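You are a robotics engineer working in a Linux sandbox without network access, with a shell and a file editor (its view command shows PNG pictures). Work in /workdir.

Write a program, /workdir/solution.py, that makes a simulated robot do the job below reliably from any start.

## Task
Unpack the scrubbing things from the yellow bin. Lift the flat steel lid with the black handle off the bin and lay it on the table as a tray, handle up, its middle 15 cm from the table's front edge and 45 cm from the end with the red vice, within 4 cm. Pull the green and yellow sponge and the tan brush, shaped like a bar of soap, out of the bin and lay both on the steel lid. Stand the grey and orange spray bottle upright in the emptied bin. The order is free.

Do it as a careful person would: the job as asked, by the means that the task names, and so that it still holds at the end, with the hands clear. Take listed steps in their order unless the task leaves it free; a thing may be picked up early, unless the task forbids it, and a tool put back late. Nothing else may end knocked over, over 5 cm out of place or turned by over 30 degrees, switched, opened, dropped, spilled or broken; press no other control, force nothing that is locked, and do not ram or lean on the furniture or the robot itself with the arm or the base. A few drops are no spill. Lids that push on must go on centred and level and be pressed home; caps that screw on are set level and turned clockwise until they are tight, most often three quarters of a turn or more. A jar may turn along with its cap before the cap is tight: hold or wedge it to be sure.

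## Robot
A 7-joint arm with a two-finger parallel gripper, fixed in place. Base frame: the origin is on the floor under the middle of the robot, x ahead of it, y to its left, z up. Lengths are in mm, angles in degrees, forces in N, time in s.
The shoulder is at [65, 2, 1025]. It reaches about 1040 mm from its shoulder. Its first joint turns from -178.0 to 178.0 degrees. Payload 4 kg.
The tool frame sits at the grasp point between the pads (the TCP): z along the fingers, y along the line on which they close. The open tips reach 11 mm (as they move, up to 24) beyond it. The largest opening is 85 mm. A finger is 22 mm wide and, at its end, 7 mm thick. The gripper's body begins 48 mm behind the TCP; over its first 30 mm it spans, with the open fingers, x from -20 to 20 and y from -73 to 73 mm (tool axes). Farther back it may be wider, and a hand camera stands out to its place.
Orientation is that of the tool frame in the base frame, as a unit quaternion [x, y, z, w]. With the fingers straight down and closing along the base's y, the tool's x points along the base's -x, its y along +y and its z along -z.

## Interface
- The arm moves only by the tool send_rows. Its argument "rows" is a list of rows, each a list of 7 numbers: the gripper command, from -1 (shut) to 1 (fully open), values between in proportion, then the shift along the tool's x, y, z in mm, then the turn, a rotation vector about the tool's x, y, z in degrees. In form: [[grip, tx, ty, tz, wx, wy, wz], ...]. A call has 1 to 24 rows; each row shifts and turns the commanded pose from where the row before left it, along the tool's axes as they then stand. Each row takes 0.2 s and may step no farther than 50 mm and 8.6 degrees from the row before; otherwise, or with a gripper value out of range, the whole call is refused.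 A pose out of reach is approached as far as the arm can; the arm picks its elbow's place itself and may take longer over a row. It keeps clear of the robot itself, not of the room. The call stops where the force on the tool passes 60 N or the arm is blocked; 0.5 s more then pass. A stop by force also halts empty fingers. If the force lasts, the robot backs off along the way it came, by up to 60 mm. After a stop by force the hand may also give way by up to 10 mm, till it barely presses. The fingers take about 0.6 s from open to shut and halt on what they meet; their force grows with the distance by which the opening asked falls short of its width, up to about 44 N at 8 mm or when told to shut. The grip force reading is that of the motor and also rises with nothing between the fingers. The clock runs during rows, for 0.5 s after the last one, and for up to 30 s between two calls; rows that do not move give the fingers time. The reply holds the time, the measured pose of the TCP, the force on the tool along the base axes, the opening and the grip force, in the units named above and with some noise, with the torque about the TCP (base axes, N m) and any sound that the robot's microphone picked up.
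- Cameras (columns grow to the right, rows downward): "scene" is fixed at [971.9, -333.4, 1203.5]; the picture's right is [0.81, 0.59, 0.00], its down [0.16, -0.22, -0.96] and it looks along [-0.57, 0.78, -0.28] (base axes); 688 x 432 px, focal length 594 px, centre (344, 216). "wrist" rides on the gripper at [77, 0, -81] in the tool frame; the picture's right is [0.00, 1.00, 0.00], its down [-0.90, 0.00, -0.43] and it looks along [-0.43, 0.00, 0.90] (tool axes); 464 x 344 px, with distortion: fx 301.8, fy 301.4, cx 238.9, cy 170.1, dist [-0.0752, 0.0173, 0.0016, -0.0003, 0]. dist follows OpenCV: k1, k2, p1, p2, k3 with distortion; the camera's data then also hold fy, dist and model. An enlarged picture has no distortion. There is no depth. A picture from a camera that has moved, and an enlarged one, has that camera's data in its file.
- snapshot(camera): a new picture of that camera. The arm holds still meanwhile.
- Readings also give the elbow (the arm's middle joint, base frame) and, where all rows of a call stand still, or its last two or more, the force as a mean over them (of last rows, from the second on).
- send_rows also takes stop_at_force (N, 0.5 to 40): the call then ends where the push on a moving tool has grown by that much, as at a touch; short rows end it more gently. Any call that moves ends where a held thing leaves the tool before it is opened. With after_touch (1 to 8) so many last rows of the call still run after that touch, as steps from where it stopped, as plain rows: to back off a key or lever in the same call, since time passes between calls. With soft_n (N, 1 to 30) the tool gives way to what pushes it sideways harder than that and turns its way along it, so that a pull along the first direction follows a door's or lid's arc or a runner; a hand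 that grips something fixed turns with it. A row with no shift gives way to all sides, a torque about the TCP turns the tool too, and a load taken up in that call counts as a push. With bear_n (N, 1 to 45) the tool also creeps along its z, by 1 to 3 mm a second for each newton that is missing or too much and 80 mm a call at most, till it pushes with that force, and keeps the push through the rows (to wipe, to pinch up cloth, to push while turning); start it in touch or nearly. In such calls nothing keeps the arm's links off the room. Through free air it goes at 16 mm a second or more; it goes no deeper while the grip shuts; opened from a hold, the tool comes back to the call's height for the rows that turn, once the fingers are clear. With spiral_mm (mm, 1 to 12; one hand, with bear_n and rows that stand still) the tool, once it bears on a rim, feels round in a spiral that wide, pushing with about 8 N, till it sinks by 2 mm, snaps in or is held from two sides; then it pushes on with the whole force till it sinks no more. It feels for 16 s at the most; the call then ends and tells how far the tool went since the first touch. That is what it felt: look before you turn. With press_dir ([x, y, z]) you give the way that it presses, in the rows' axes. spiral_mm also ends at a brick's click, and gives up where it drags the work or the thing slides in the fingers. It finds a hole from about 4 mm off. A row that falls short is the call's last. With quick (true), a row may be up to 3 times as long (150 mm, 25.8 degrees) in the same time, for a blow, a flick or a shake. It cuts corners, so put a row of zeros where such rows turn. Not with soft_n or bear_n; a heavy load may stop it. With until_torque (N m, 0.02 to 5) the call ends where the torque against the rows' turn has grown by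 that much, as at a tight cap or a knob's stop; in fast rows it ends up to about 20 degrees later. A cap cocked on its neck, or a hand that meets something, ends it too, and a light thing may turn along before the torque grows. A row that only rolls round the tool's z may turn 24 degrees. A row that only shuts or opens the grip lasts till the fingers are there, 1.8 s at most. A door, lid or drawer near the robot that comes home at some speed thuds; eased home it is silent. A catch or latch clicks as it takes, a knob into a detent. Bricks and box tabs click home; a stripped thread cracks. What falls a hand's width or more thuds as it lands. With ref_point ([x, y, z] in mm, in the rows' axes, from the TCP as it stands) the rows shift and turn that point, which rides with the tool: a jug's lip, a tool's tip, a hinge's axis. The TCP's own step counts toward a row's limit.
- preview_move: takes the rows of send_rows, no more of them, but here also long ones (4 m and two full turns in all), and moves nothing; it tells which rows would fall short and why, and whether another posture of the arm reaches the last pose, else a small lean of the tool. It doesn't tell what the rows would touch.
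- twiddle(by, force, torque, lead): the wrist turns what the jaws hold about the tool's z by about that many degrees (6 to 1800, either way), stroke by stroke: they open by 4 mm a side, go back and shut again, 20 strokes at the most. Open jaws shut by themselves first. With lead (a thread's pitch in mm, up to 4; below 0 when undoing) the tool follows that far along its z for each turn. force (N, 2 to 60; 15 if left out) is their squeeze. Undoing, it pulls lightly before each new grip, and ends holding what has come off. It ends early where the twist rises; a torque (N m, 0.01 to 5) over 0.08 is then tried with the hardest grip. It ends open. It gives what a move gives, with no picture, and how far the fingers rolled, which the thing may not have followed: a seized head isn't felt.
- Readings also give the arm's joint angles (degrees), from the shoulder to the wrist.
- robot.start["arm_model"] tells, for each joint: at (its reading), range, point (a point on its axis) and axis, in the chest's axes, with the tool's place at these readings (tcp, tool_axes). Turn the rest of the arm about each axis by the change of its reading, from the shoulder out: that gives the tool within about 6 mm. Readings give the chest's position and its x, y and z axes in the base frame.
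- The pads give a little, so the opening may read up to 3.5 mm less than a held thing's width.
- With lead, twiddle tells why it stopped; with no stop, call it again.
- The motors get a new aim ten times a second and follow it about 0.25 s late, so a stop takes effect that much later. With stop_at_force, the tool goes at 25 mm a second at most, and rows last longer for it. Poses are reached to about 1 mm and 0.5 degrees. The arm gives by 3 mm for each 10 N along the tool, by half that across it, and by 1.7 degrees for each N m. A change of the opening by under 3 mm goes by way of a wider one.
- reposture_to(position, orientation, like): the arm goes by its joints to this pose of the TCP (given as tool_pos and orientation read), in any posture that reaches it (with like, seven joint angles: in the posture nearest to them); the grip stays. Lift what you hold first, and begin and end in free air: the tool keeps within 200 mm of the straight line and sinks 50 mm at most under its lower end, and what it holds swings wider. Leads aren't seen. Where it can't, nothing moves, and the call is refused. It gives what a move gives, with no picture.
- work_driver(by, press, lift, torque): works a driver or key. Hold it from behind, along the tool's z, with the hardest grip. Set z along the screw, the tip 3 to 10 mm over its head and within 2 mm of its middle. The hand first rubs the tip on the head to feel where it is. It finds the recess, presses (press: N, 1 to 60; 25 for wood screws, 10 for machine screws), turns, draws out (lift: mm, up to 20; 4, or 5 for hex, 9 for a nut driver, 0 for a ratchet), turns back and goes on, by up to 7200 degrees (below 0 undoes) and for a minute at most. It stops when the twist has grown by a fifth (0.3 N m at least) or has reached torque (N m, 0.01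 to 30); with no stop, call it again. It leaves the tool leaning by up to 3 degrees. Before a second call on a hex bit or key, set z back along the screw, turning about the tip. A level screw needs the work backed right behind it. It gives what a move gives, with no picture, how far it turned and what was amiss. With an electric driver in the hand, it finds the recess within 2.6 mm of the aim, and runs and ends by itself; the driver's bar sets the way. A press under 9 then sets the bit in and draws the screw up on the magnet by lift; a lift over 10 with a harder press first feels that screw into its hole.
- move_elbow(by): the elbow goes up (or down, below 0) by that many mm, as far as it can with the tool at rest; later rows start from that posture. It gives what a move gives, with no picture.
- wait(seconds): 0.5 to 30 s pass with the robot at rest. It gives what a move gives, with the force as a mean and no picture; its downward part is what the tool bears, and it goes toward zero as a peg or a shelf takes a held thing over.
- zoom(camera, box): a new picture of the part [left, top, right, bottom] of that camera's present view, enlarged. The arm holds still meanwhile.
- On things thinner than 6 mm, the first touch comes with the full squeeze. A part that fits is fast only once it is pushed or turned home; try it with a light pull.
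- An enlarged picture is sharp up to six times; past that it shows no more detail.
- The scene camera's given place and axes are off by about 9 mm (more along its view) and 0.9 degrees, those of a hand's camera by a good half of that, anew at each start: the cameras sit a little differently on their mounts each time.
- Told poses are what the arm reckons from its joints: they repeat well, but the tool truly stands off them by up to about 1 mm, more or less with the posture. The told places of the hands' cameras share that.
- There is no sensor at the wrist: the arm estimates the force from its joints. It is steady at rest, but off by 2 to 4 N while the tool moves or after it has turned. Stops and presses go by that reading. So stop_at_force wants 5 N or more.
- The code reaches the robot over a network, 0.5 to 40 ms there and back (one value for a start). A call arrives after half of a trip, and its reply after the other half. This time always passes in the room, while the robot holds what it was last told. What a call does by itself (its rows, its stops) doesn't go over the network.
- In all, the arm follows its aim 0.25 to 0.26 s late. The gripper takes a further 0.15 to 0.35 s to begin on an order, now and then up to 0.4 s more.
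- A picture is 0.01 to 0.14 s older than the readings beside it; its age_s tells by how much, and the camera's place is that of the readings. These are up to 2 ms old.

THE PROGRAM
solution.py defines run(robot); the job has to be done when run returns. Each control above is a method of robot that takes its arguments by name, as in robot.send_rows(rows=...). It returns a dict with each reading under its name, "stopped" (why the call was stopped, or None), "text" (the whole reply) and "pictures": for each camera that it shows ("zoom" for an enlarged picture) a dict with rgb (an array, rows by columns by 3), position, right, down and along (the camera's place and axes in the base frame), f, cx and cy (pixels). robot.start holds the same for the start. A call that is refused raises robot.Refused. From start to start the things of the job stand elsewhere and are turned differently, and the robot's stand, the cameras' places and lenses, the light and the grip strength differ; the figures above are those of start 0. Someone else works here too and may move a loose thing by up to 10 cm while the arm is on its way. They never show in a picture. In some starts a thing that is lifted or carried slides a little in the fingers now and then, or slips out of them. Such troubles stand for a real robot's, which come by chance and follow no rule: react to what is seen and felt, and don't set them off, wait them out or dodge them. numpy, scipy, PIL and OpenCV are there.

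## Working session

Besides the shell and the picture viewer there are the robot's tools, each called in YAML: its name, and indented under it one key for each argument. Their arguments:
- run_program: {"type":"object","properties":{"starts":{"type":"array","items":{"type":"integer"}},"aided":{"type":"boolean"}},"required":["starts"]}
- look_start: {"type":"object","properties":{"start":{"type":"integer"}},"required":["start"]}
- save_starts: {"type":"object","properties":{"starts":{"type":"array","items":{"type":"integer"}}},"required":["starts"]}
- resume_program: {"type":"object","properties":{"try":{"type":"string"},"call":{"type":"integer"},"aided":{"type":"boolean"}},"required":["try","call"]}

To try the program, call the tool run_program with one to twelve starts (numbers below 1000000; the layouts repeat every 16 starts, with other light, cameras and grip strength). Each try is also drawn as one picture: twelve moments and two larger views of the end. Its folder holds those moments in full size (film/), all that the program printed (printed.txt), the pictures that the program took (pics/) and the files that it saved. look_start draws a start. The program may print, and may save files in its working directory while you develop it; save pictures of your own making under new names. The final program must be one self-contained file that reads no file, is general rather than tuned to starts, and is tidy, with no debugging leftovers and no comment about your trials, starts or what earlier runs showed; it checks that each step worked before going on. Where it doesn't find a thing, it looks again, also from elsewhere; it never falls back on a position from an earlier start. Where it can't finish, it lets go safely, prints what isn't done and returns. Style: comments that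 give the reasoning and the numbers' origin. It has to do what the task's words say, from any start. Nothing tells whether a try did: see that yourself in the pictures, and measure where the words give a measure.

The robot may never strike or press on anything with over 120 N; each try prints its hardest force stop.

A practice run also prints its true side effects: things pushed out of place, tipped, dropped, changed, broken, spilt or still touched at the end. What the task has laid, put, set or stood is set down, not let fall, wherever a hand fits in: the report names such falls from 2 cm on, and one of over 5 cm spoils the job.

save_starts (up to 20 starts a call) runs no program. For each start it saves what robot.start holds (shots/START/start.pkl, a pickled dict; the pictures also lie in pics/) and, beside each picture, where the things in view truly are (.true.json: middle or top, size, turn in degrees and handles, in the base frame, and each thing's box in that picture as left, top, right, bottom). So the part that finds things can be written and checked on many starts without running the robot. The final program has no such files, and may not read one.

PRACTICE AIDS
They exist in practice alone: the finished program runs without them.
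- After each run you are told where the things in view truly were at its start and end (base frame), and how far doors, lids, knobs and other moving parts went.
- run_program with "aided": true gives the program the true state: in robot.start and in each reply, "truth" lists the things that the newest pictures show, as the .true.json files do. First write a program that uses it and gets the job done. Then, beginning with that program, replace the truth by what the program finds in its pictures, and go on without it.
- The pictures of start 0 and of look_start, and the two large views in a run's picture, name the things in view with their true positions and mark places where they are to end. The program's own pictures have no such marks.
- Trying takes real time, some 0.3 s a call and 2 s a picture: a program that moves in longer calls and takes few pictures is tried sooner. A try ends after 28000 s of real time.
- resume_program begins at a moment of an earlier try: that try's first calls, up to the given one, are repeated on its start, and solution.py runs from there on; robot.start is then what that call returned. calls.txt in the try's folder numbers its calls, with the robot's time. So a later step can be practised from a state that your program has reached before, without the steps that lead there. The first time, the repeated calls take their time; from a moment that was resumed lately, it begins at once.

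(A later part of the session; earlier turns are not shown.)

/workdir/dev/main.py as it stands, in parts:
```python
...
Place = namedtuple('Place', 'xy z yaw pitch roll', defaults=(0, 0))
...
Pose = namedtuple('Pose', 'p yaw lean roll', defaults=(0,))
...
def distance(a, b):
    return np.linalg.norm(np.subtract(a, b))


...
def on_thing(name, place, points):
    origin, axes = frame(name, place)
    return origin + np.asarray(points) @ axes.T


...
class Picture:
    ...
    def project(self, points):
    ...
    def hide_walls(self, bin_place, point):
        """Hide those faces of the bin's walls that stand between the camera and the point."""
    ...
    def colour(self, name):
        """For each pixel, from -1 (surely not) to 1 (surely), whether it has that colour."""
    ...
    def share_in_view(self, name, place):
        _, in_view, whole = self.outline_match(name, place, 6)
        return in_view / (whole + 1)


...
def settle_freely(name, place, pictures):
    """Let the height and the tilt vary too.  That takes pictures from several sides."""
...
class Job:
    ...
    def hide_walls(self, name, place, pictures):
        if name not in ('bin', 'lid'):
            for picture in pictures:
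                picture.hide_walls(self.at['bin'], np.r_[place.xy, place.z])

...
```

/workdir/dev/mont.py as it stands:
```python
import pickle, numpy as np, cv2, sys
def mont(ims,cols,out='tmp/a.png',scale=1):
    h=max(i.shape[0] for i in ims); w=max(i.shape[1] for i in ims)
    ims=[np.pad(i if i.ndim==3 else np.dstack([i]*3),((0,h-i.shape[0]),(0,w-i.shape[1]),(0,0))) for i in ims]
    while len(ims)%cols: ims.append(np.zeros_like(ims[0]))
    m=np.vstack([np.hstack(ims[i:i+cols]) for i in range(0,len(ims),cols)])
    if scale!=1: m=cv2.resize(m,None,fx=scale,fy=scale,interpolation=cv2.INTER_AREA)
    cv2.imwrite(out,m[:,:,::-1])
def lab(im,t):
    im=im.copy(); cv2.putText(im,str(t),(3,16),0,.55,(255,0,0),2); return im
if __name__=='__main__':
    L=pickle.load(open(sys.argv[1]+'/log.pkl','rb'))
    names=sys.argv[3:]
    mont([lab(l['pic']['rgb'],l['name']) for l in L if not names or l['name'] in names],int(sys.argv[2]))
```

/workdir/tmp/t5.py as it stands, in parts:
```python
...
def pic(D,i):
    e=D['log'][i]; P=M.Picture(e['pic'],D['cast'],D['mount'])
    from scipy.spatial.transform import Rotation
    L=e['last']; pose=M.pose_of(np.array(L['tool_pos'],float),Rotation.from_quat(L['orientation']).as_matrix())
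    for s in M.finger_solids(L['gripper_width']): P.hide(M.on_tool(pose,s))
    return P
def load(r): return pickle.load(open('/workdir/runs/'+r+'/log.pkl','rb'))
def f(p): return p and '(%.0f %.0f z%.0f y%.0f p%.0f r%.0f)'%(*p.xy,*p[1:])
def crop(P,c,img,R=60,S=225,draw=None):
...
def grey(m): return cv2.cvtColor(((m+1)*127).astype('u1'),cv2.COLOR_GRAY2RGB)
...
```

run_program:
  starts: [1,3,6,11]
  aided: true

```text
start 1: the program ran to its end; ended at 1357 s after 484 calls; force stops 0; side effects: spray tipped; spray was dropped, not set down; degreaser spray was let fall 24 cm into its place; picture: runs/019_start1/film.png
truly, at the start (base frame, mm): bath lid middle [318.0, 466.0, 901.0], turned -137.0 degrees; table front strip top [445.0, 304.0, 760.0], turned -45.0 degrees; degreaser spray middle [562.0, 306.0, 872.0], turned 11.0 degrees; degreaser spray trigger middle [532.0, 300.0, 940.0], turned to -0.0 degrees (shut 0.0, open 20.0); parts bin middle [307.0, 456.0, 822.0], turned -47.0 degrees; hollow-ended pulley middle [593.0, 451.0, 790.0], turned to 0.0 degrees (shut 0.0, open 360.0); brushed motor middle [498.0, 525.0, 779.0], turned 136.0 degrees; five-way motor plug middle [585.0, 421.0, 764.0], turned 32.0 degrees; motor lead middle [609.0, 405.0, 766.0]; ferrite-lead round stepper motor middle [594.0, 452.0, 770.0], turned -46.0 degrees; pinion middle [652.0, 399.0, 790.0], turned to -0.0 degrees (shut 0.0, open 360.0)
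truly, at the end (base frame, mm): bath lid middle [154.0, 623.0, 776.0], turned -44.0 degrees; table front strip top [445.0, 304.0, 760.0], turned -45.0 degrees; sponge middle [74.0, 670.0, 782.0]; parts brush middle [192.0, 660.0, 783.0], turned -44.0 degrees; degreaser spray middle [615.0, 220.0, 782.0], turned 26.0 degrees; degreaser spray trigger middle [617.0, 146.0, 776.0], turned to -0.0 degrees (shut 0.0, open 20.0)
truly, parts that move: degreaser spray trigger turns from 0 (shut) to 20 (open) degrees: -0 at the start, -0 to -0 on the way, -0 at the end; hollow-ended pulley turns from 0 (shut) to 360 (open) degrees: 0 at the start, 0 to 0 on the way, 0 at the end; pinion turns from 0 (shut) to 360 (open) degrees: -0 at the start, -0 to -0 on the way, -0 at the end; motor bell turns from 0 (shut) to 360 (open) degrees: 0.1 at the start, 0.1 to 0.1 on the way, 0.1 at the end; brass gear turns from 0 (shut) to 360 (open) degrees: 0 at the start, 0 to 0 on the way, 0 at the end; large flanged pulley turns from 0 (shut) to 360 (open) degrees: 0 at the start, 0 to 0 on the way, 0 at the end; vice jaw slides from 0 (shut) to 80 (open) mm: 0 at the start, 0 to 0 on the way, 0 at the end; pinion turns from 0 (shut) to 360 (open) degrees: -0 at the start, -0 to -0 on the way, -0 at the end
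ain: the bottle is no longer where it was seen.
HARNESS gives up Counter({'bottle': 6, 'lid': 1, 'brush': 1, 'sponge': 1})
Not in place, or not seen to be: bottle.
GOAL [157.1 618.9] true [155. 622.]

start 3: the program ran to its end; ended at 1924 s after 700 calls; force stops 0; side effects: spray was dropped, not set down; degreaser spray was let fall 16 cm into its place; picture: runs/019_start3/film.png
truly, at the start (base frame, mm): bath lid middle [535.0, 384.0, 901.0], turned 137.0 degrees; table front strip top [516.0, 304.0, 760.0], turned -45.0 degrees; sponge middle [491.0, 424.0, 780.0]; parts brush middle [564.0, 356.0, 781.0], turned 137.0 degrees; degreaser spray middle [751.0, 57.0, 872.0], turned -135.0 degrees
truly, at the end (base frame, mm): bath lid middle [226.0, 622.0, 776.0], turned 135.0 degrees; table front strip top [516.0, 304.0, 760.0], turned -45.0 degrees; sponge middle [146.0, 668.0, 782.0]; parts brush middle [265.0, 658.0, 783.0], turned -45.0 degrees; degreaser spray middle [536.0, 377.0, 876.0], turned -135.0 degrees; motor bin top [531.0, 370.0, 764.0], turned -135.0 degrees; degreaser spray trigger middle [558.0, 399.0, 944.0], turned to -0.0 degrees (shut 0.0, open 20.0); parts bin middle [531.0, 370.0, 822.0], turned -135.0 degrees; hollow-ended pulley middle [664.0, 450.0, 790.0], turned to 0.0 degrees (shut 0.0, open 360.0); brushed motor middle [569.0, 525.0, 779.0], turned 136.0 degrees; five-way motor plug middle [656.0, 421.0, 764.0], turned 32.0 degrees; ferrite-lead round stepper motor middle [665.0, 451.0, 770.0], turned -46.0 degrees; motor lead middle [680.0, 405.0, 766.0]; pinion middle [723.0, 399.0, 790.0], turned to -0.0 degrees (shut 0.0, open 360.0); motor lead middle [683.0, 478.0, 771.0]; brass-pinion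 round stepper motor middle [721.0, 400.0, 771.0], turned -101.0 degrees
truly, parts that move: degreaser spray trigger turns from 0 (shut) to 20 (open) degrees: -0 at the start, -0 to -0 on the way, -0 at the end; hollow-ended pulley turns from 0 (shut) to 360 (open) degrees: 0 at the start, 0 to 0 on the way, 0 at the end; pinion turns from 0 (shut) to 360 (open) degrees: -0 at the start, -0 to -0 on the way, -0 at the end; pinion turns from 0 (shut) to 360 (open) degrees: -0 at the start, -0 to -0 on the way, -0 at the end; pinion turns from 0 (shut) to 360 (open) degrees: -0 at the start, -0 to -0 on the way, -0 at the end; pinion turns from 0 (shut) to 360 (open) degrees: -0 at the start, -0 to -0 on the way, -0 at the end; brass gear turns from 0 (shut) to 360 (open) degrees: 0 at the start, 0 to 0 on the way, 0 at the end; motor bell turns from 0 (shut) to 360 (open) degrees: 0.1 at the start, 0.1 to 0.1 on the way, 0.1 at the end
ain: the bottle is no longer where it was seen.
HARNESS gives up Counter({'bottle': 6, 'lid': 1, 'brush': 1, 'sponge': 1})
Not in place, or not seen to be: bottle.
GOAL [226.2 620.5] true [226. 622.]

start 6: the program ran to its end; ended at 1844 s after 582 calls; force stops 0; side effects: spray tipped; spray was dropped, not set down; degreaser spray was let fall 16 cm into its place; picture: runs/019_start6/film.png
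truly, at the start (base frame, mm): bath lid middle [334.0, 475.0, 901.0], turned -126.0 degrees; table front strip top [481.0, 340.0, 760.0], turned -45.0 degrees; sponge middle [299.0, 426.0, 780.0]; degreaser spray middle [805.0, 131.0, 872.0], turned -162.0 degrees; parts bin middle [325.0, 463.0, 822.0], turned -36.0 degrees
truly, at the end (base frame, mm): bath lid middle [202.0, 649.0, 776.0], turned 47.0 degrees; table front strip top [481.0, 340.0, 760.0], turned -45.0 degrees; sponge middle [160.0, 567.0, 782.0]; parts brush middle [163.0, 684.0, 783.0], turned -133.0 degrees; degreaser spray middle [268.0, 467.0, 872.0], turned 144.0 degrees; degreaser spray trigger middle [239.0, 474.0, 941.0], turned to -0.0 degrees (shut 0.0, open 20.0); parts bin middle [309.0, 473.0, 822.0], turned -40.0 degrees; hollow-ended pulley middle [629.0, 486.0, 790.0], turned to 0.0 degrees (shut 0.0, open 360.0); five-way motor plug middle [620.0, 457.0, 764.0], turned 32.0 degrees; brushed motor middle [533.0, 561.0, 779.0], turned 136.0 degrees; motor lead middle [644.0, 440.0, 766.0]; pinion middle [688.0, 435.0, 790.0], turned to -0.0 degrees (shut 0.0, open 360.0); ferrite-lead round stepper motor middle [630.0, 487.0, 770.0], turned -46.0 degrees; pinion middle [559.0, 587.0, 779.0], turned to -0.0 degrees (shut 0.0, open 360.0); brass-pinion round stepper motor middle [686.0, 435.0, 771.0], turned -101.0 degrees
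truly, parts that move: motor bell turns from 0 (shut) to 360 (open) degrees: 0.1 at the start, 0.1 to 0.1 on the way, 0.1 at the end; hollow-ended pulley turns from 0 (shut) to 360 (open) degrees: 0 at the start, 0 to 0 on the way, 0 at the end; brass gear turns from 0 (shut) to 360 (open) degrees: 0 at the start, 0 to 0 on the way, 0 at the end; large flanged pulley turns from 0 (shut) to 360 (open) degrees: 0 at the start, 0 to 0 on the way, 0 at the end; vice jaw slides from 0 (shut) to 80 (open) mm: 0 at the start, 0 to 0 on the way, 0 at the end; degreaser spray trigger turns from 0 (shut) to 20 (open) degrees: -0 at the start, -0 to -0 on the way, -0 at the end; tester speed dial turns from 0 (shut) to 120 (open) degrees: 0 at the start, 0 to 0 on the way, 0 at the end; tester power key slides from 0 (shut) to 2 (open) mm: -0 at the start, -0 to -0 on the way, -0 at the end
 again: there is no way to stand the bottle up.
HARNESS gives up Counter({'bottle': 6, 'lid': 1, 'brush': 1, 'sponge': 1})
Not in place, or not seen to be: bottle.
GOAL [202.2 649. ] true [191. 658.]

start 11: the program ran to its end; ended at 1287 s after 438 calls; force stops 0; side effects: spray tipped; spray was dropped, not set down; degreaser spray was let fall 16 cm into its place; picture: runs/019_start11/film.png
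truly, at the start (base frame, mm): bath lid middle [434.0, 280.0, 901.0], turned 142.0 degrees; sponge middle [386.0, 317.0, 780.0]; parts brush middle [466.0, 256.0, 781.0], turned 142.0 degrees; degreaser spray middle [663.0, 159.0, 872.0], turned -53.0 degrees; parts bin middle [422.0, 289.0, 822.0], turned -128.0 degrees; degreaser spray trigger middle [645.0, 184.0, 940.0], turned to -0.0 degrees (shut 0.0, open 20.0); five-way motor plug middle [550.0, 457.0, 764.0], turned 32.0 degrees; motor lead middle [573.0, 440.0, 766.0]; brushed motor middle [462.0, 561.0, 779.0], turned 136.0 degrees; ferrite-lead round stepper motor middle [559.0, 487.0, 770.0], turned -46.0 degrees; pinion middle [617.0, 435.0, 790.0], turned to -0.0 degrees (shut 0.0, open 360.0); brass-pinion round stepper motor middle [615.0, 435.0, 771.0], turned -101.0 degrees; phase wire middle [415.0, 600.0, 767.0]; phase wire middle [412.0, 603.0, 766.0]; phase wire middle [408.0, 606.0, 765.0]
truly, at the end (base frame, mm): bath lid middle [122.0, 657.0, 776.0], turned 134.0 degrees; sponge middle [166.0, 573.0, 782.0]; parts brush middle [159.0, 692.0, 783.0], turned -46.0 degrees; degreaser spray middle [413.0, 205.0, 848.0], turned 20.0 degrees; degreaser spray trigger middle [397.0, 141.0, 883.0], turned to -0.0 degrees (shut 0.0, open 20.0); parts bin middle [405.0, 259.0, 822.0], turned -134.0 degrees; pinion middle [617.0, 435.0, 790.0], turned to -0.0 degrees (shut 0.0, open 360.0); hollow-ended pulley middle [558.0, 486.0, 790.0], turned to 0.0 degrees (shut 0.0, open 360.0); motor lead middle [573.0, 440.0, 766.0]; brass-pinion round stepper motor middle [615.0, 435.0, 771.0], turned -101.0 degrees; five-way motor plug middle [550.0, 457.0, 764.0], turned 32.0 degrees; pinion middle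 [659.0, 460.0, 784.0], turned to -0.0 degrees (shut 0.0, open 360.0); ferrite-lead round stepper motor middle [559.0, 487.0, 770.0], turned -46.0 degrees; end-stop lead middle [660.0, 467.0, 782.0]; black-faced round stepper motor middle [656.0, 462.0, 768.0], turned -115.0 degrees; pinion middle [616.0, 520.0, 787.0], turned to -0.0 degrees (shut 0.0, open 360.0)
truly, parts that move: degreaser spray trigger turns from 0 (shut) to 20 (open) degrees: -0 at the start, -0 to -0 on the way, -0 at the end; pinion turns from 0 (shut) to 360 (open) degrees: -0 at the start, -0 to -0 on the way, -0 at the end; hollow-ended pulley turns from 0 (shut) to 360 (open) degrees: 0 at the start, 0 to 0 on the way, 0 at the end; pinion turns from 0 (shut) to 360 (open) degrees: -0 at the start, -0 to -0 on the way, -0 at the end; pinion turns from 0 (shut) to 360 (open) degrees: -0 at the start, -0 to -0 on the way, -0 at the end; pinion turns from 0 (shut) to 360 (open) degrees: -0 at the start, -0 to -0 on the way, -0 at the end; motor bell turns from 0 (shut) to 360 (open) degrees: 0.1 at the start, 0.1 to 0.1 on the way, 0.1 at the end; large flanged pulley turns from 0 (shut) to 360 (open) degrees: 0 at the start, 0 to 0 on the way, 0 at the end
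 again: there is no way to stand the bottle up.
HARNESS gives up Counter({'bottle': 6, 'lid': 1, 'brush': 1, 'sponge': 1})
Not in place, or not seen to be: bottle.
GOAL [121.2 657.7] true [120. 658.]
```

```bash
cd /workdir; cat > dev/ev.sh <<'EOF'
#!/bin/bash
for r in /workdir/runs/$1*; do echo == $(basename $r) $(grep -c SHORT $r/out.txt) short, $(grep -c drag_clear/open_to $r/out.txt) drag-opens; grep -E '^(DROP|EXAM|Looking|Stopped|Trace|HARN|Not in|Done|[A-Za-z]*Error)|REFUSED' $r/out.txt | awk '/^EXAM/{sub(/^EXAM/,"EXAM" n++)} {print}' | sed 's/ Pose.*//; s/Looking again: /  > /; s/^EXAM\([0-9]*\) \([a-z]*\) ([^)]*)/  E\1 \2/; s/Done.*/Done/' | grep -v 'left the fingers' | cut -c1-130 | uniq | head -${2:-40}; done
EOF
dev/ev.sh 019 24
```

```text
== 019_start1 11 short, 0 drag-opens
DROP bottle [428.  387.7 383.8] bin-local [-42.2 130.7]
  E0 bottle (410 427 z760 y-155 p-0 r18) true (403, 421, 873, 27.0, 20)
  > stopped in row 8: the arm was blocked; the commanded pose is now the measured one.
  E1 bottle (430 385 z760 y-155 p0 r0) true (422, 382, 872, 25.0, 0)
HARNESS takes the bottle out again
DROP bottle [400.1 404.5 383.8] bin-local [-31.4 102.2]
  E2 bottle (622 226 z760 y205 p0 r-90) true (615, 220, 782, 26.0, 95)
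  > the arm does not reach there.
  E3 bottle (621 226 z760 y-155 p0 r-90) true (615, 220, 782, 26.0, 95)
  > the bottle is no longer where it was seen.
  E4 bottle (621 226 z760 y-155 p0 r-90) true (615, 220, 782, 26.0, 95)
  > the bottle is no longer where it was seen.
  E5 bottle (621 226 z760 y205 p0 r-90) true (615, 220, 782, 26.0, 95)
  > the bottle is no longer where it was seen.
  E6 bottle (621 226 z760 y205 p0 r-90) true (615, 220, 782, 26.0, 95)
  > the bottle is no longer where it was seen.
  E7 bottle (621 226 z760 y205 p0 r-90) true (615, 220, 782, 26.0, 95)
  > the bottle is no longer where it was seen.
HARNESS gives up Counter({'bottle': 6, 'lid': 1, 'brush': 1, 'sponge': 1})
Not in place, or not seen to be: bottle.
== 019_start11 0 short, 0 drag-opens
DROP bottle [471.9 263.7 383.4] bin-local [-56.2  -8.9]
  E0 bottle (450 216 z766 y155 p14 r-48) true (436, 220, 860, -29.0, 44)
  > the bottle is no longer where it was seen.
  E1 bottle (438 219 z760 y153 p-2 r-44) true (436, 220, 860, -29.0, 44)
  E2 bottle (425 274 z764 y154 p0 r0) true (418, 277, 876, -27.0, 0)
HARNESS takes the bottle out again
DROP bottle [414.8 280.3 344.5] bin-local [ 0.1 -0.3]
  E3 bottle (416 207 z760 y-159 p7 r-55) true (413, 205, 848, 20.0, 54)
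  > there is no way to stand the bottle up.
  E4 bottle (415 208 z760 y-159 p6 r-55) true (413, 205, 848, 20.0, 54)
  > there is no way to stand the bottle up.
  E5 bottle (416 208 z760 y-158 p7 r-55) true (413, 205, 848, 20.0, 54)
  > there is no way to stand the bottle up.
  E6 bottle (416 208 z760 y-159 p6 r-55) true (413, 205, 848, 20.0, 54)
  > there is no way to stand the bottle up.
  E7 bottle (416 207 z760 y-159 p6 r-55) true (413, 205, 848, 20.0, 54)
  > there is no way to stand the bottle up.
  E8 bottle (416 207 z760 y-160 p6 r-55) true (413, 205, 848, 20.0, 54)
  > there is no way to stand the bottle up.
HARNESS gives up Counter({'bottle': 6, 'lid': 1, 'brush': 1, 'sponge': 1})
Not in place, or not seen to be: bottle.
== 019_start3 32 short, 0 drag-opens
DROP bottle [559.4 342.4 383. ] bin-local [-61.1  15.7]
  E0 bottle (594 317 z760 y45 p-1 r20) true (594, 322, 876, -135.0, 22)
  E1 bottle (525 389 z764 y45 p0 r0) true (529, 394, 876, -135.0, 0)
HARNESS takes the bottle out again
DROP bottle [580.  307.7 382.7] bin-local [-94.1  28.4]
  E2 bottle (496 395 z760 y56 p51 r-72) true (498, 400, 818, -139.0, 74)
  > the arm does not reach there.
  E3 bottle (499 397 z760 y45 p3 r-73) true (498, 400, 818, -139.0, 74)
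  > the arm does not reach there.
  E4 bottle (499 397 z760 y45 p4 r-73) true (498, 400, 818, -139.0, 74)
  E5 bottle (521 367 z764 y37 p0 r0) true (526, 372, 876, -144.0, 0)
HARNESS takes the bottle out again
DROP bottle [619.1 242.3 383.4] bin-local [-152.1   31. ]
  E6 bottle (703 87 z760 y43 p0 r90) true (711, 90, 783, -137.0, 95)
  > the bottle is no longer where it was seen.
  E7 bottle (703 87 z760 y42 p0 r90) true (711, 90, 783, -137.0, 95)
  > the arm does not reach there.
  E8 bottle (703 87 z760 y42 p0 r90) true (711, 90, 783, -137.0, 95)
  > the bottle is no longer where it was seen.
  E9 bottle (703 87 z760 y43 p0 r90) true (711, 90, 783, -137.0, 95)
  > the bottle is no longer where it was seen.
  E10 bottle (704 87 z760 y42 p0 r90) true (711, 90, 783, -137.0, 95)
  E11 bottle (641 180 z760 y73 p0 r0) true (642, 187, 872, -107.0, 0)
HARNESS gives up Counter({'bottle': 6, 'lid': 1, 'brush': 1, 'sponge': 1})
== 019_start6 24 short, 0 drag-opens
DROP bottle [496.5 337.7 383.5] bin-local [ -1.5 212.3]
  E0 bottle (498 341 z760 y40 p0 r0) true (506, 347, 872, -138.0, 0)
HARNESS takes the bottle out again
DROP bottle [473.5 349.  345.6] bin-local [  2.1 187.1]
  E1 bottle (475 352 z760 y46 p0 r0) true (482, 359, 872, -132.0, 0)
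HARNESS takes the bottle out again
DROP bottle [372.8 426.4 382.5] bin-local [-0.7 59.8]
  E2 bottle False true (268, 467, 872, 144.0, 47)
  E3 bottle False true (268, 467, 872, 144.0, 47)
  E4 bottle False true (268, 467, 872, 144.0, 47)
  E5 bottle False true (268, 467, 872, 144.0, 47)
  E6 bottle False true (268, 467, 872, 144.0, 47)
  E7 bottle False true (268, 467, 872, 144.0, 47)
  E8 bottle False true (268, 467, 872, 144.0, 47)
  E9 bottle False true (268, 467, 872, 144.0, 47)
  E10 bottle False true (268, 467, 872, 144.0, 47)
  E11 bottle (872 738 z760 y74 p61 r87) true (268, 467, 872, 144.0, 47)
  > there is no way to stand the bottle up.
  E12 bottle (872 738 z760 y71 p59 r85) true (268, 467, 872, 144.0, 47)
  > there is no way to stand the bottle up.
  E13 bottle (875 733 z760 y80 p63 r92) true (268, 467, 872, 144.0, 47)
  > there is no way to stand the bottle up.
  E14 bottle (874 732 z760 y84 p58 r95) true (268, 467, 872, 144.0, 47)
  > there is no way to stand the bottle up.
```

```bash
cd /workdir; cat > tmp/ex.py <<'EOF'
import sys
sys.path.insert(0,'/workdir/tmp')
from t5 import *
o=[]
for a in sys.argv[1:]:
    r,ks=a.split(':'); D=load(r)
    for k in map(int,ks.split(',')):
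        name,rough,i0,i1,at=D['exams'][k]; p=M.Place(*at[name])
        c=np.array(D['log'][i1-1]['truth'][{'lid': 'bath lid', 'brush': 'parts brush', 'bottle': 'degreaser spray', 'bin': 'parts bin', 'sponge': 'sponge'}[name]]['centre'],float)
        for i in range(i0,i1):
            P=pic(D,i); o.append(lab(crop(P,c,P.raw,R=170 if name in('bottle','lid') else 130,S=300,draw=(name,p)),'%s e%d p%d'%(r[4:],k,i)))
mont(o,6,scale=1)
EOF
python3 tmp/ex.py 019_start1:2 019_start11:3 019_start6:2,3 019_start3:2,6; awk '/^EXAM/{n++} n==4' runs/019_start1/out.txt | grep -v ' pic ' | cut -c1-220 | head -24
```

```text
EXAM bottle (621 225 z762 y207 p0 r-90) (621 226 z760 y-155 p0 r-90) true (615, 220, 782, 26.0, 95)
  #365 t=921.0 stand_up/take/approach/travel/hmove [645.6, 173.3, 845.2] F [-0.6, 0.8, -0.1] w 85.3 0.1 [ -18   79  -76   49 -142  -86   89]  
  #366 t=922.5 stand_up/take/open_to [645.5, 173.4, 845.0] F [-0.2, 1.2, -1.1] w 54.0 0.0 [ -18   79  -76   49 -142  -86   89]  
    still 0.12 [ 3. -6.  0.] 2.0
  #368 t=923.8 stand_up/open_to [645.5, 173.4, 845.0] F [0.0, 0.6, -0.8] w 54.0 0.0 [ -18   79  -76   49 -142  -86   89]  
  #369 t=926.1 stand_up/hmove [662.6, 137.4, 902.3] F [0.3, 2.0, -1.5] w 54.0 0.1 [ -18   76  -78   39 -143  -96   92]  
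Looking again: the bottle is no longer where it was seen.
  #370 t=928.8 unwind/travel/hmove [546.0, 110.8, 1140.4] F [0.4, 0.7, -0.8] w 54.0 0.0 [ -28   55  -88   46 -155 -109   78]  
  #371 REPOSTURE [567.0, 115.7, 1140.5] [13 15  0 74  0 72  0] 
  #372 t=946.7 find/look/travel/hmove [147.2, 572.9, 1127.6] F [-0.9, 1.4, -0.6] w 54.0 0.1 [ 65  27 -30  63  16  76 -10]  
  #373 t=948.4 find/look/open_to [147.2, 572.9, 1127.6] F [-1.2, -0.1, -0.9] w 85.3 0.1 [ 65  27 -30  63  16  76 -10]  
    locate lid 885 0.40 (155 626 z885 y134 p0 r0) true ([154.0, 623.0, 776.0], -44.0)
    locate lid 760 0.82 (152 626 z760 y136 p0 r0) true ([154.0, 623.0, 776.0], -44.0)
  #375 t=952.6 find/look/travel/hmove [145.6, 578.9, 1129.6] F [1.9, 1.0, -1.8] w 85.3 0.0 [ 66  28 -30  61  16  77 -10]  
    locate brush 762 0.88 (194 659 z762 y136 p0 r0) true ([192.0, 660.0, 783.0], -44.0)
    locate sponge 762 0.75 (76 670 z762 y39 p0 r0) true ([74.0, 670.0, 782.0], None)
  #378 t=957.0 find/look/travel/hmove [223.3, 304.1, 1101.3] F [0.4, -0.4, -0.3] w 85.3 0.1 [ 48 -23  -7 128 -13  34  14]  
  #380 t=959.1 find/look/travel/hmove [284.8, 414.7, 1129.1] F [0.6, 1.1, 0.2] w 85.3 0.1 [ 47  10 -18  84   4  69  -4]  
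    locate bin 760 0.78 (307 458 z760 y223 p0 r0) true ([306.0, 458.0, 822.0], -47.0)
  #382 t=964.4 find/find/look/travel/hmove [224.4, 304.2, 1101.8] F [0.9, 1.8, -1.5] w 85.3 0.0 [ 45 -23  -8 128 -15  34  16]  
  #384 t=966.5 find/find/look/travel/hmove [284.5, 415.7, 1129.4] F [-0.8, -2.3, 0.4] w 85.3 0.0 [ 44  10 -21  84   4  69  -4]  
    locate bin 760 0.78 (307 457 z760 y223 p0 r0) true ([306.0, 458.0, 822.0], -47.0)
  #386 t=972.5 find/search/look/travel/hmove [576.2, 209.0, 1210.9] F [-0.7, 0.1, 0.1] w 85.3 0.0 [20 22 -3 51  2 89  0]  
  #388 t=982.8 find/search/examine/examine/look/travel/hmove [579.5, 47.6, 987.3] F [1.6, -1.0, -0.4] w 85.3 0.2 [-52  47 -53  89 -18  56  97]  
```

View /workdir/tmp/a.png

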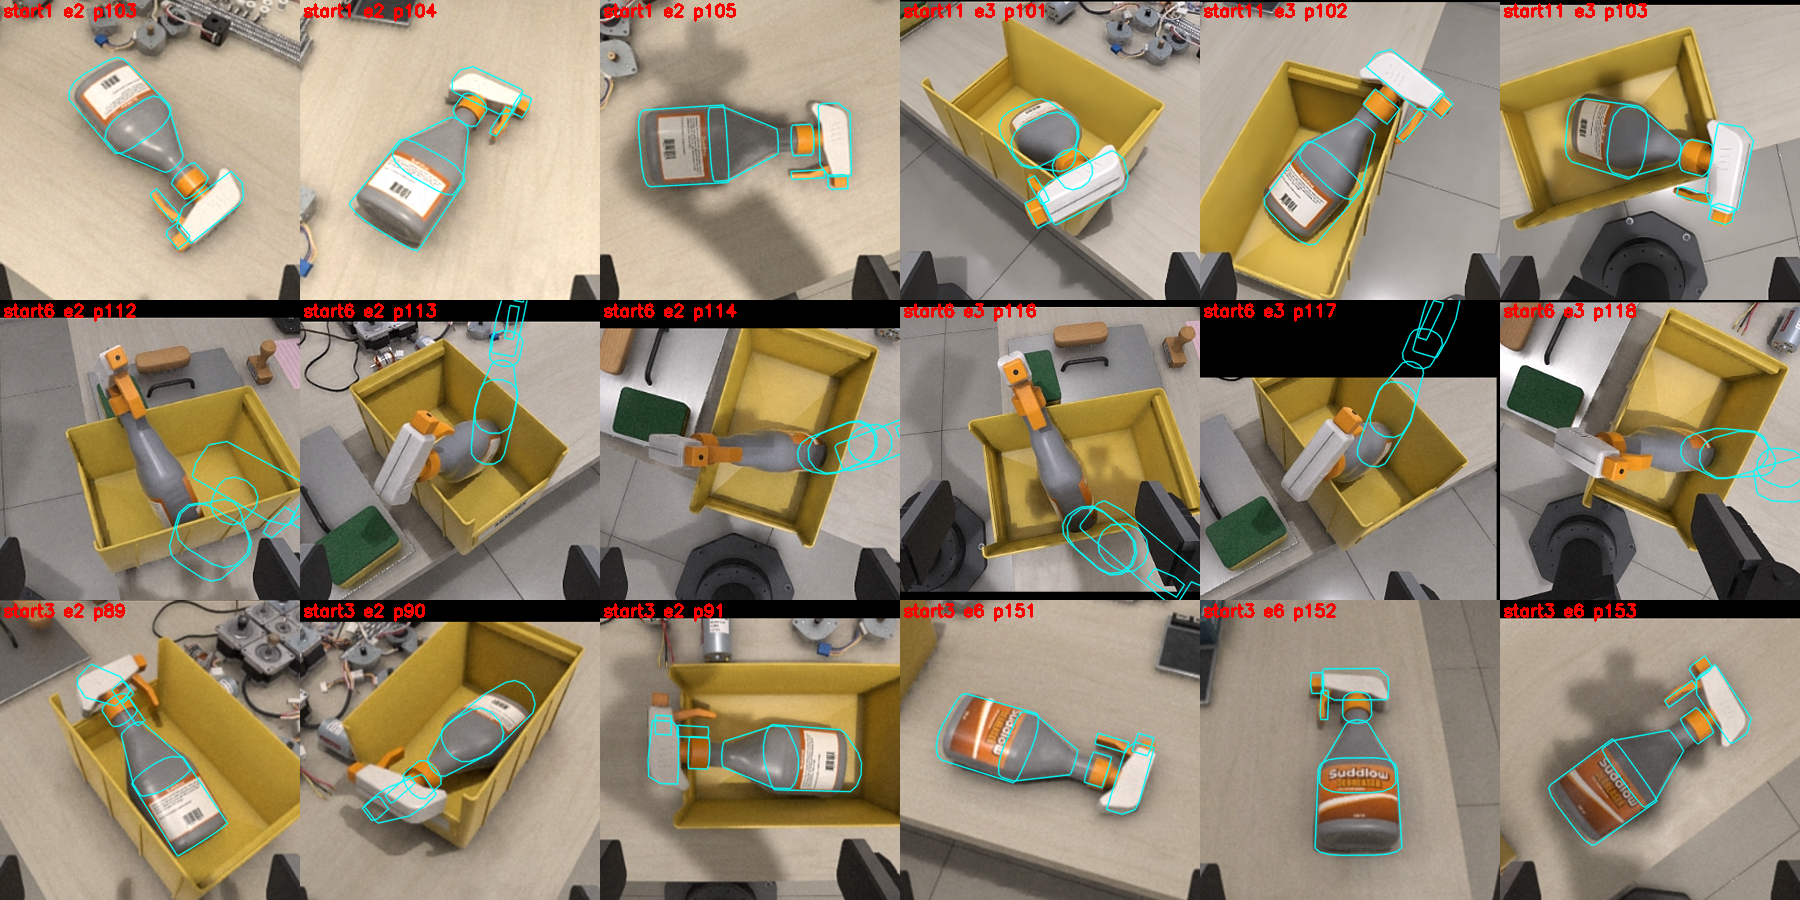

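```bash
cd /workdir; awk '/^DROP/{n++} n==3' runs/019_start6/out.txt | grep -E 'EXAM|free|locate bin' | cut -c1-150 | head -24; cat > tmp/t9.py <<'EOF'
import sys
sys.path.insert(0,'/workdir/tmp')
from t5 import *
D=load('019_start6'); o=[]
for k in (2,3):
    name,rough,i0,i1,at=D['exams'][k]; rough=M.Place(*rough)
    j=M.Job.__new__(M.Job); j.at={a:M.Place(*b) for a,b in at.items()}
    Ps=[pic(D,i) for i in range(i0,i1)]; j.hide_walls(name,rough,Ps)
    print([round(P.share_in_view(name,rough),2) for P in Ps], f(rough))
    g=M.Place(np.array([272,463.]),764,-36,-47,0)
    s,p=M.settle_freely(name,g,Ps); print(s,f(p))
    for P in Ps:
        c=np.array([268,467,872.]); o+=[crop(P,c,P.raw,R=170,S=300,draw=(name,p)),crop(P,c,grey(P.free),R=170,S=300)]
mont(o,6,scale=1)
EOF
python3 tmp/t9.py
```

```text
    locate bin 760 0.69 (307 471 z760 y229 p0 r0) true ([309.0, 473.0, 822.0], -40.0)
    free bottle 0.21 (276 466 z800 y156 p68 r-2)
    free bottle 0.17 (203 515 z778 y29 p70 r60)
    free bottle 0.19 (214 532 z760 y160 p-62 r-29)
    free bottle 0.19 (181 514 z787 y176 p-72 r-25)
    free bottle 0.15 (167 554 z760 y-159 p-60 r-59)
EXAM bottle (261 464 z762 y150 p60 r0) False true (268, 467, 872, 144.0, 47)
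    free bottle 0.09 (195 554 z761 y67 p61 r-82)
    free bottle 0.17 (175 565 z760 y-113 p-65 r-93)
    free bottle 0.21 (204 527 z760 y154 p-63 r-17)
    free bottle 0.15 (199 521 z760 y105 p-61 r20)
    free bottle 0.15 (164 537 z763 y-8 p9 r26)
EXAM bottle (221 526 z762 y64 p60 r-90) False true (268, 467, 872, 144.0, 47)
    free bottle 0.06 (100 683 z760 y-115 p47 r-40)
    free bottle 0.24 (579 600 z760 y-136 p-1 r90)
    free bottle 0.23 (584 580 z760 y-147 p26 r96)
    free bottle 0.23 (539 570 z760 y-136 p65 r114)
    free bottle 0.22 (627 537 z760 y-140 p-9 r90)
EXAM bottle (58 641 z762 y270 p30 r-60) False true (268, 467, 872, 144.0, 47)
    free bottle 0.16 (157 562 z760 y97 p78 r-61)
    free bottle 0.16 (161 553 z760 y21 p61 r83)
    free bottle 0.15 (162 560 z760 y-154 p29 r-88)
    free bottle 0.15 (170 560 z760 y-126 p-56 r-93)
    free bottle 0.16 (162 561 z760 y-155 p-15 r-85)
[np.float64(1.0), np.float64(0.67), np.float64(1.0)] (261 464 z762 y150 p60 r0)
0.29304265292243586 (271 470 z763 y-36 p-49 r13)
[np.float64(0.69), np.float64(1.0), np.float64(1.0)] (221 526 z762 y64 p60 r-90)
0.291837402898176 (267 472 z760 y-33 p-48 r10)
```

View /workdir/tmp/a.png

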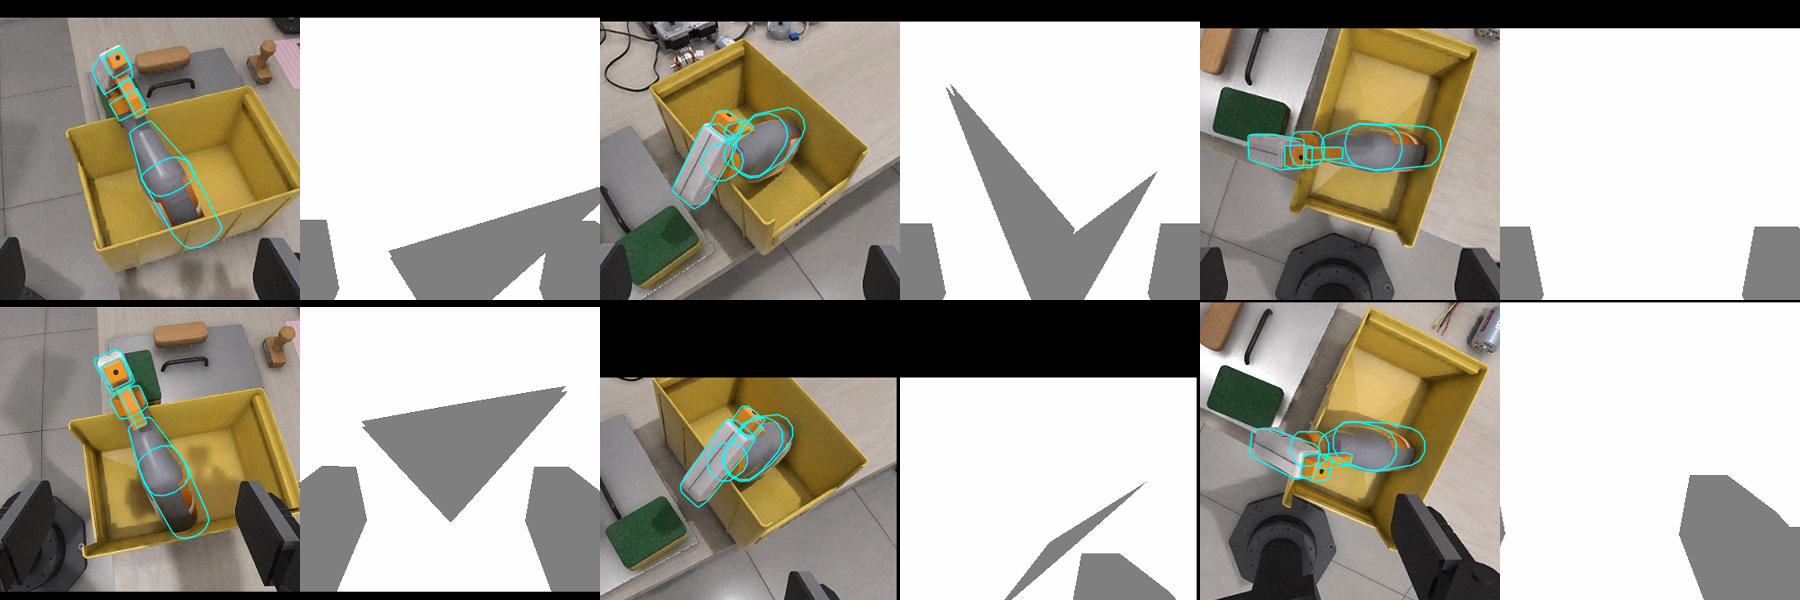

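```bash
cd /workdir; cat > tmp/t10.py <<'EOF'
import sys,glob
sys.path.insert(0,'/workdir/tmp')
from t5 import *
cases=[]
for r in sorted(glob.glob('/workdir/runs/01[5-9]*')+glob.glob('/workdir/runs/02*')):
    r=r.split('/')[-1]; D=load(r); seen=[]
    for k,(name,rough,i0,i1,at) in enumerate(D['exams']):
        if name!='bottle' or i1-i0<2: continue
        t=D['log'][i1-1]['truth']['degreaser spray']; near=M.distance(rough[0],t['centre'][:2])<130
        key=(tuple(np.round(np.array(t['centre'])/8)),near or tuple(np.round(rough[0]/80)))
        if key in seen: continue
        seen.append(key)
        hint=i0-1
        cases.append(dict(r=r,k=k,rough=rough,at=at,t=t,near=near,log={i:D['log'][i] for i in range(hint,i1)},idx=list(range(i0,i1)),hint=hint,cast=D['cast'],mount=D['mount']))
        print(r,k,near,np.round(t['centre']),t['yaw'],t['tilt'],f(M.Place(*at['bottle'])))
pickle.dump(cases,open('/workdir/tmp/bottle_cases.pkl','wb'))
EOF
python3 tmp/t10.py
```

```text
015_start0 6 True [486. 309. 826.] -171.0 69 (486 308 z760 y4 p-2 r69)
016_start0 8 True [492. 407. 876.] 175.0 0 (484 408 z764 y353 p0 r0)
016_start0 9 False [903. 378. 786.] 76.0 90 (616 321 z764 y353 p0 r0)Traceback (most recent call last):
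  File "/workdir/tmp/t10.py", line 11, in <module>
    if key in seen: continue
       ^^^^^^^^^^^
ValueError: The truth value of an array with more than one element is ambiguous. Use a.any() or a.all()
```

```bash
cd /workdir; sed -i 's/key=(tuple(np.round(np.array(t\[.centre.\])\/8)),near or tuple(np.round(rough\[0\]\/80)))/key=str((np.round(np.array(t["centre"])\/8),near or np.round(rough[0]\/80)))/' tmp/t10.py; python3 tmp/t10.py; ls -la tmp/bottle_cases.pkl
```

```text
015_start0 6 True [486. 309. 826.] -171.0 69 (486 308 z760 y4 p-2 r69)
016_start0 8 True [492. 407. 876.] 175.0 0 (484 408 z764 y353 p0 r0)
016_start0 9 False [903. 378. 786.] 76.0 90 (616 321 z764 y353 p0 r0)
016_start0 10 True [903. 378. 786.] 76.0 90 (905 387 z760 y255 p0 r-90)
017_start10 0 True [495. 409. 846.] -140.0 53 (494 404 z760 y40 p-4 r-55)
017_start10 1 True [577. 322. 872.] -142.0 0 (571 317 z760 y38 p0 r0)
019_start1 0 True [403. 421. 873.] 27.0 20 (410 427 z760 y-155 p-0 r18)
019_start1 1 True [422. 382. 872.] 25.0 0 (430 385 z760 y-155 p0 r0)
019_start1 2 True [615. 220. 782.] 26.0 95 (622 226 z760 y205 p0 r-90)
019_start11 0 True [436. 220. 860.] -29.0 44 (450 216 z766 y155 p14 r-48)
019_start11 2 True [418. 277. 876.] -27.0 0 (425 274 z764 y154 p0 r0)
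019_start11 3 True [413. 205. 848.] 20.0 54 (416 207 z760 y-159 p7 r-55)
019_start3 0 True [594. 322. 876.] -135.0 22 (594 317 z760 y45 p-1 r20)
019_start3 1 True [529. 394. 876.] -135.0 0 (525 389 z764 y45 p0 r0)
019_start3 2 True [498. 400. 818.] -139.0 74 (496 395 z760 y56 p51 r-72)
019_start3 5 True [526. 372. 876.] -144.0 0 (521 367 z764 y37 p0 r0)
019_start3 6 True [711.  90. 783.] -137.0 95 (703 87 z760 y43 p0 r90)
019_start3 11 True [642. 187. 872.] -107.0 0 (641 180 z760 y73 p0 r0)
019_start6 0 True [506. 347. 872.] -138.0 0 (498 341 z760 y40 p0 r0)
019_start6 1 True [482. 359. 872.] -132.0 0 (475 352 z760 y46 p0 r0)
019_start6 2 True [268. 467. 872.] 144.0 47 (373 426 z760 y-2 p0 r0)
019_start6 4 False [268. 467. 872.] 144.0 47 (373 426 z760 y-2 p0 r0)
019_start6 5 False [268. 467. 872.] 144.0 47 (373 426 z760 y-2 p0 r0)
019_start6 6 False [268. 467. 872.] 144.0 47 (373 426 z760 y-2 p0 r0)
019_start6 11 False [268. 467. 872.] 144.0 47 (872 738 z760 y74 p61 r87)
019_start6 12 False [268. 467. 872.] 144.0 47 (872 738 z760 y71 p59 r85)
-rw-r--r-- 1 agent agent 50304980 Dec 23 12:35 tmp/bottle_cases.pkl
```

```bash
cd /workdir; cat > tmp/t11.py <<'EOF'
import sys
sys.path.insert(0,'/workdir/tmp')
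from t5 import *
C=pickle.load(open('/workdir/tmp/bottle_cases.pkl','rb'))
def best(c):
    if (c['r'],c['k'])==('019_start6',2): return M.Place(np.array([271,470.]),763,-36,-48,8)
    if (c['r'],c['k'])==('019_start3',2): return M.Place(np.array([499,397.]),760,45,3,-73)
    if (c['r'],c['k'])==('019_start11',0): return M.Place(np.array([438,219.]),760,153,-2,-44)
    return M.Place(*c['at']['bottle'])
if __name__=='__main__':
  o=[]
  for n in (0,4,11,14,20,8):
    c=C[n]; p=best(c)
    for i in c['idx'][1:]:
        P=pic(c,i); ctr=M.on_thing('bottle',p,(0,0,140))
        o.append(crop(P,ctr,P.raw,R=130,S=225,draw=('bottle',p)))
        for col in ('orange','white','grey'): o.append(crop(P,ctr,grey(P.colour(col)),R=130,S=225))
  mont(o,8,scale=1)
EOF
python3 tmp/t11.py
```

```text
(no output)
```

View /workdir/tmp/a.png

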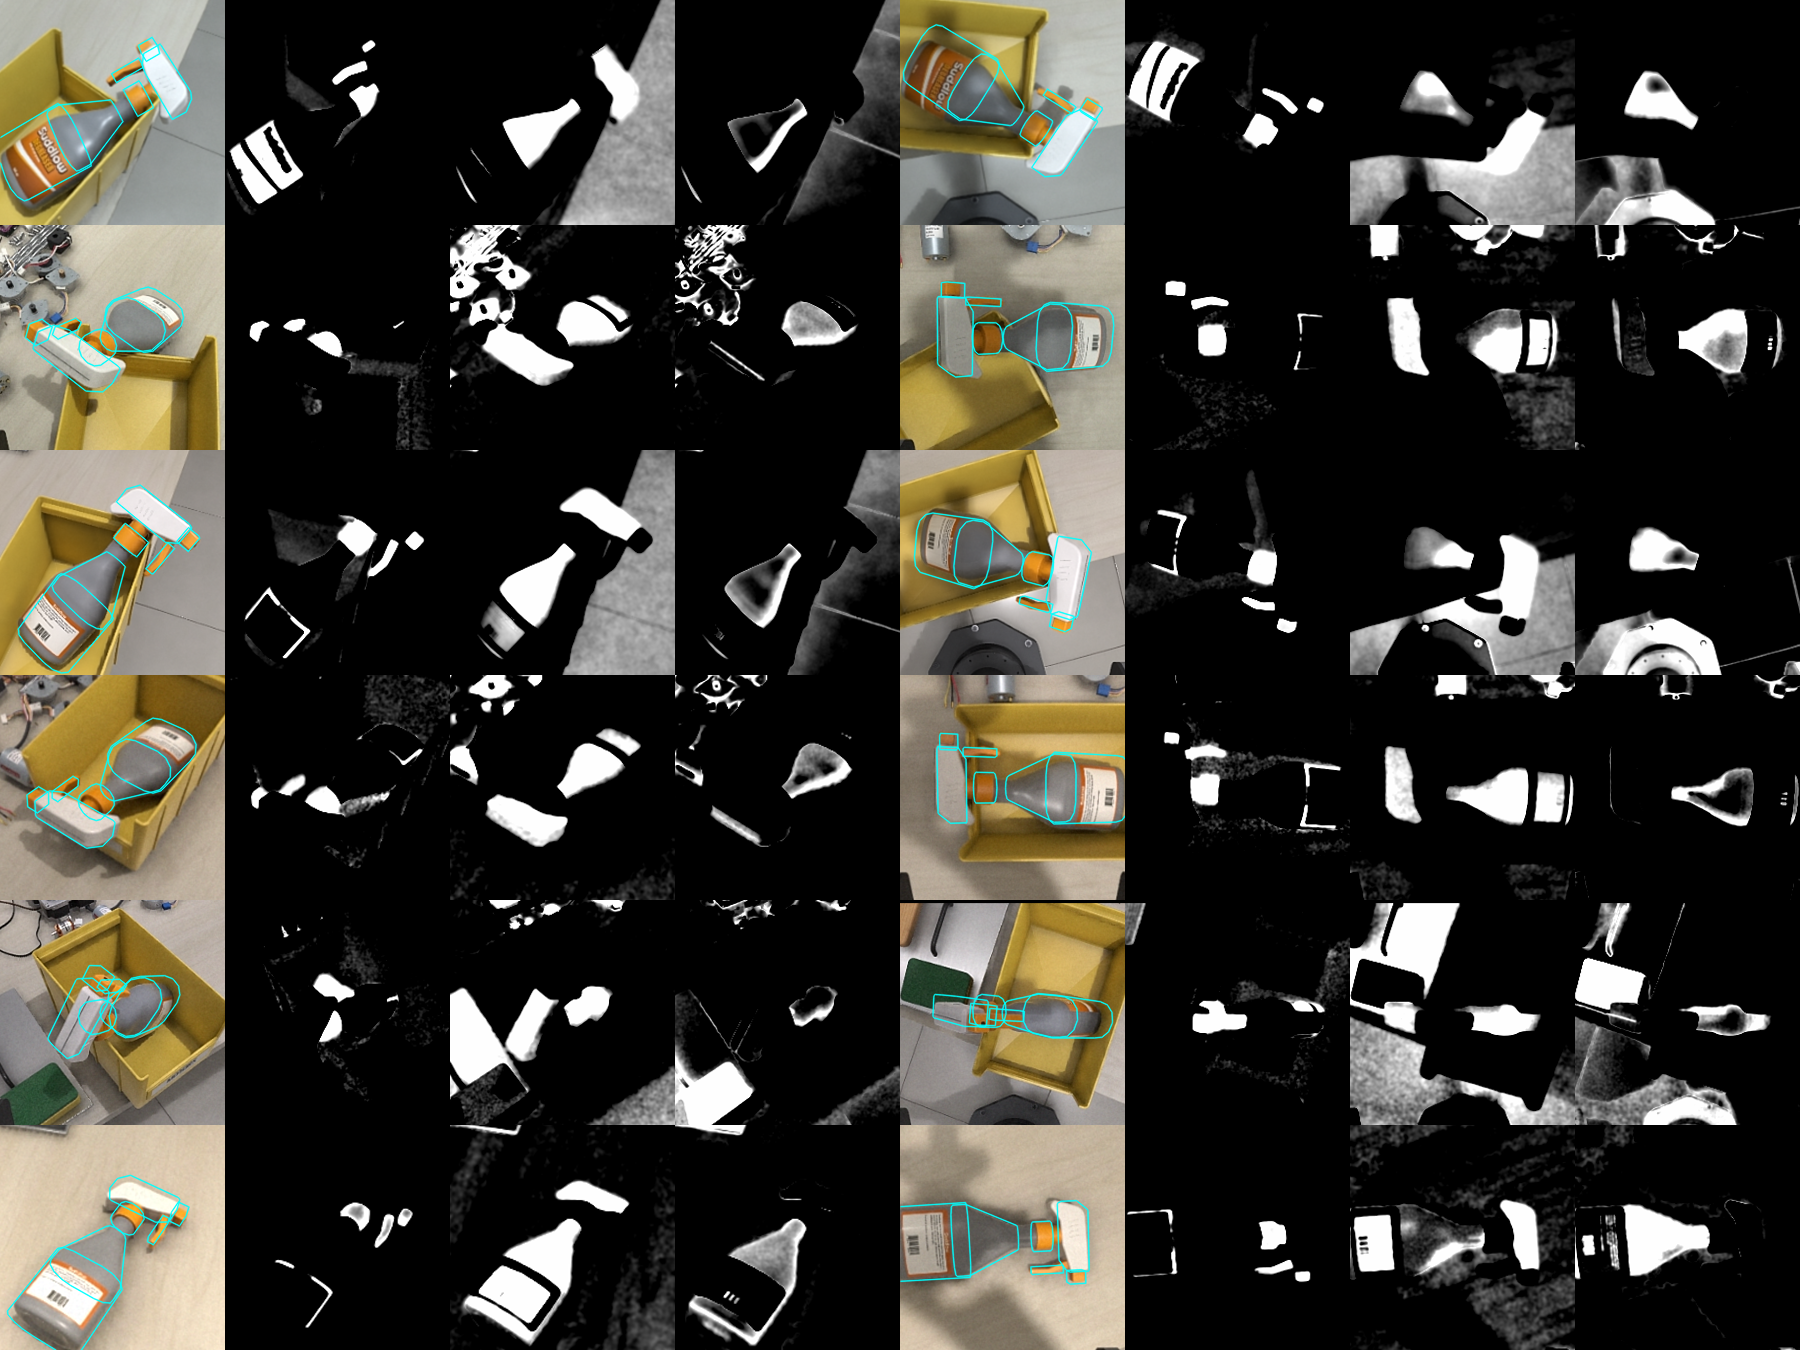

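```bash
cd /workdir; cat > tmp/t12.py <<'EOF'
import sys
sys.path.insert(0,'/workdir/tmp')
from t11 import *
o=[]
for n,k,pl in ((8,2,'xz'),(16,2,'xz'),(20,0,'yz'),(18,0,'xz')):
    c=C[n]; p=best(c); P=pic(c,c['idx'][k])
    s=3; X,Z=np.meshgrid(np.arange(-60,80,1/s),np.arange(240,-10,-1/s))
    g=np.stack([X,0*X,Z],-1) if pl=='xz' else np.stack([0*X,X,Z],-1)
    im=cv2.remap(P.raw,P.project(M.on_thing('bottle',p,g)).astype('f4'),None,cv2.INTER_CUBIC)
    for x in range(-60,80,20): cv2.line(im,((x+60)*s,0),((x+60)*s,2000),(0,160,255) if x else (255,0,0),1); cv2.putText(im,str(x),((x+60)*s+2,12),0,.4,(0,0,0))
    for z in range(0,240,20): cv2.line(im,(0,(240-z)*s),(2000,(240-z)*s),(0,160,255),1); cv2.putText(im,str(z),(2,(240-z)*s-2),0,.4,(0,0,0))
    o.append(im)
mont(o,4,scale=1)
EOF
python3 tmp/t12.py
```

```text
(no output)
```

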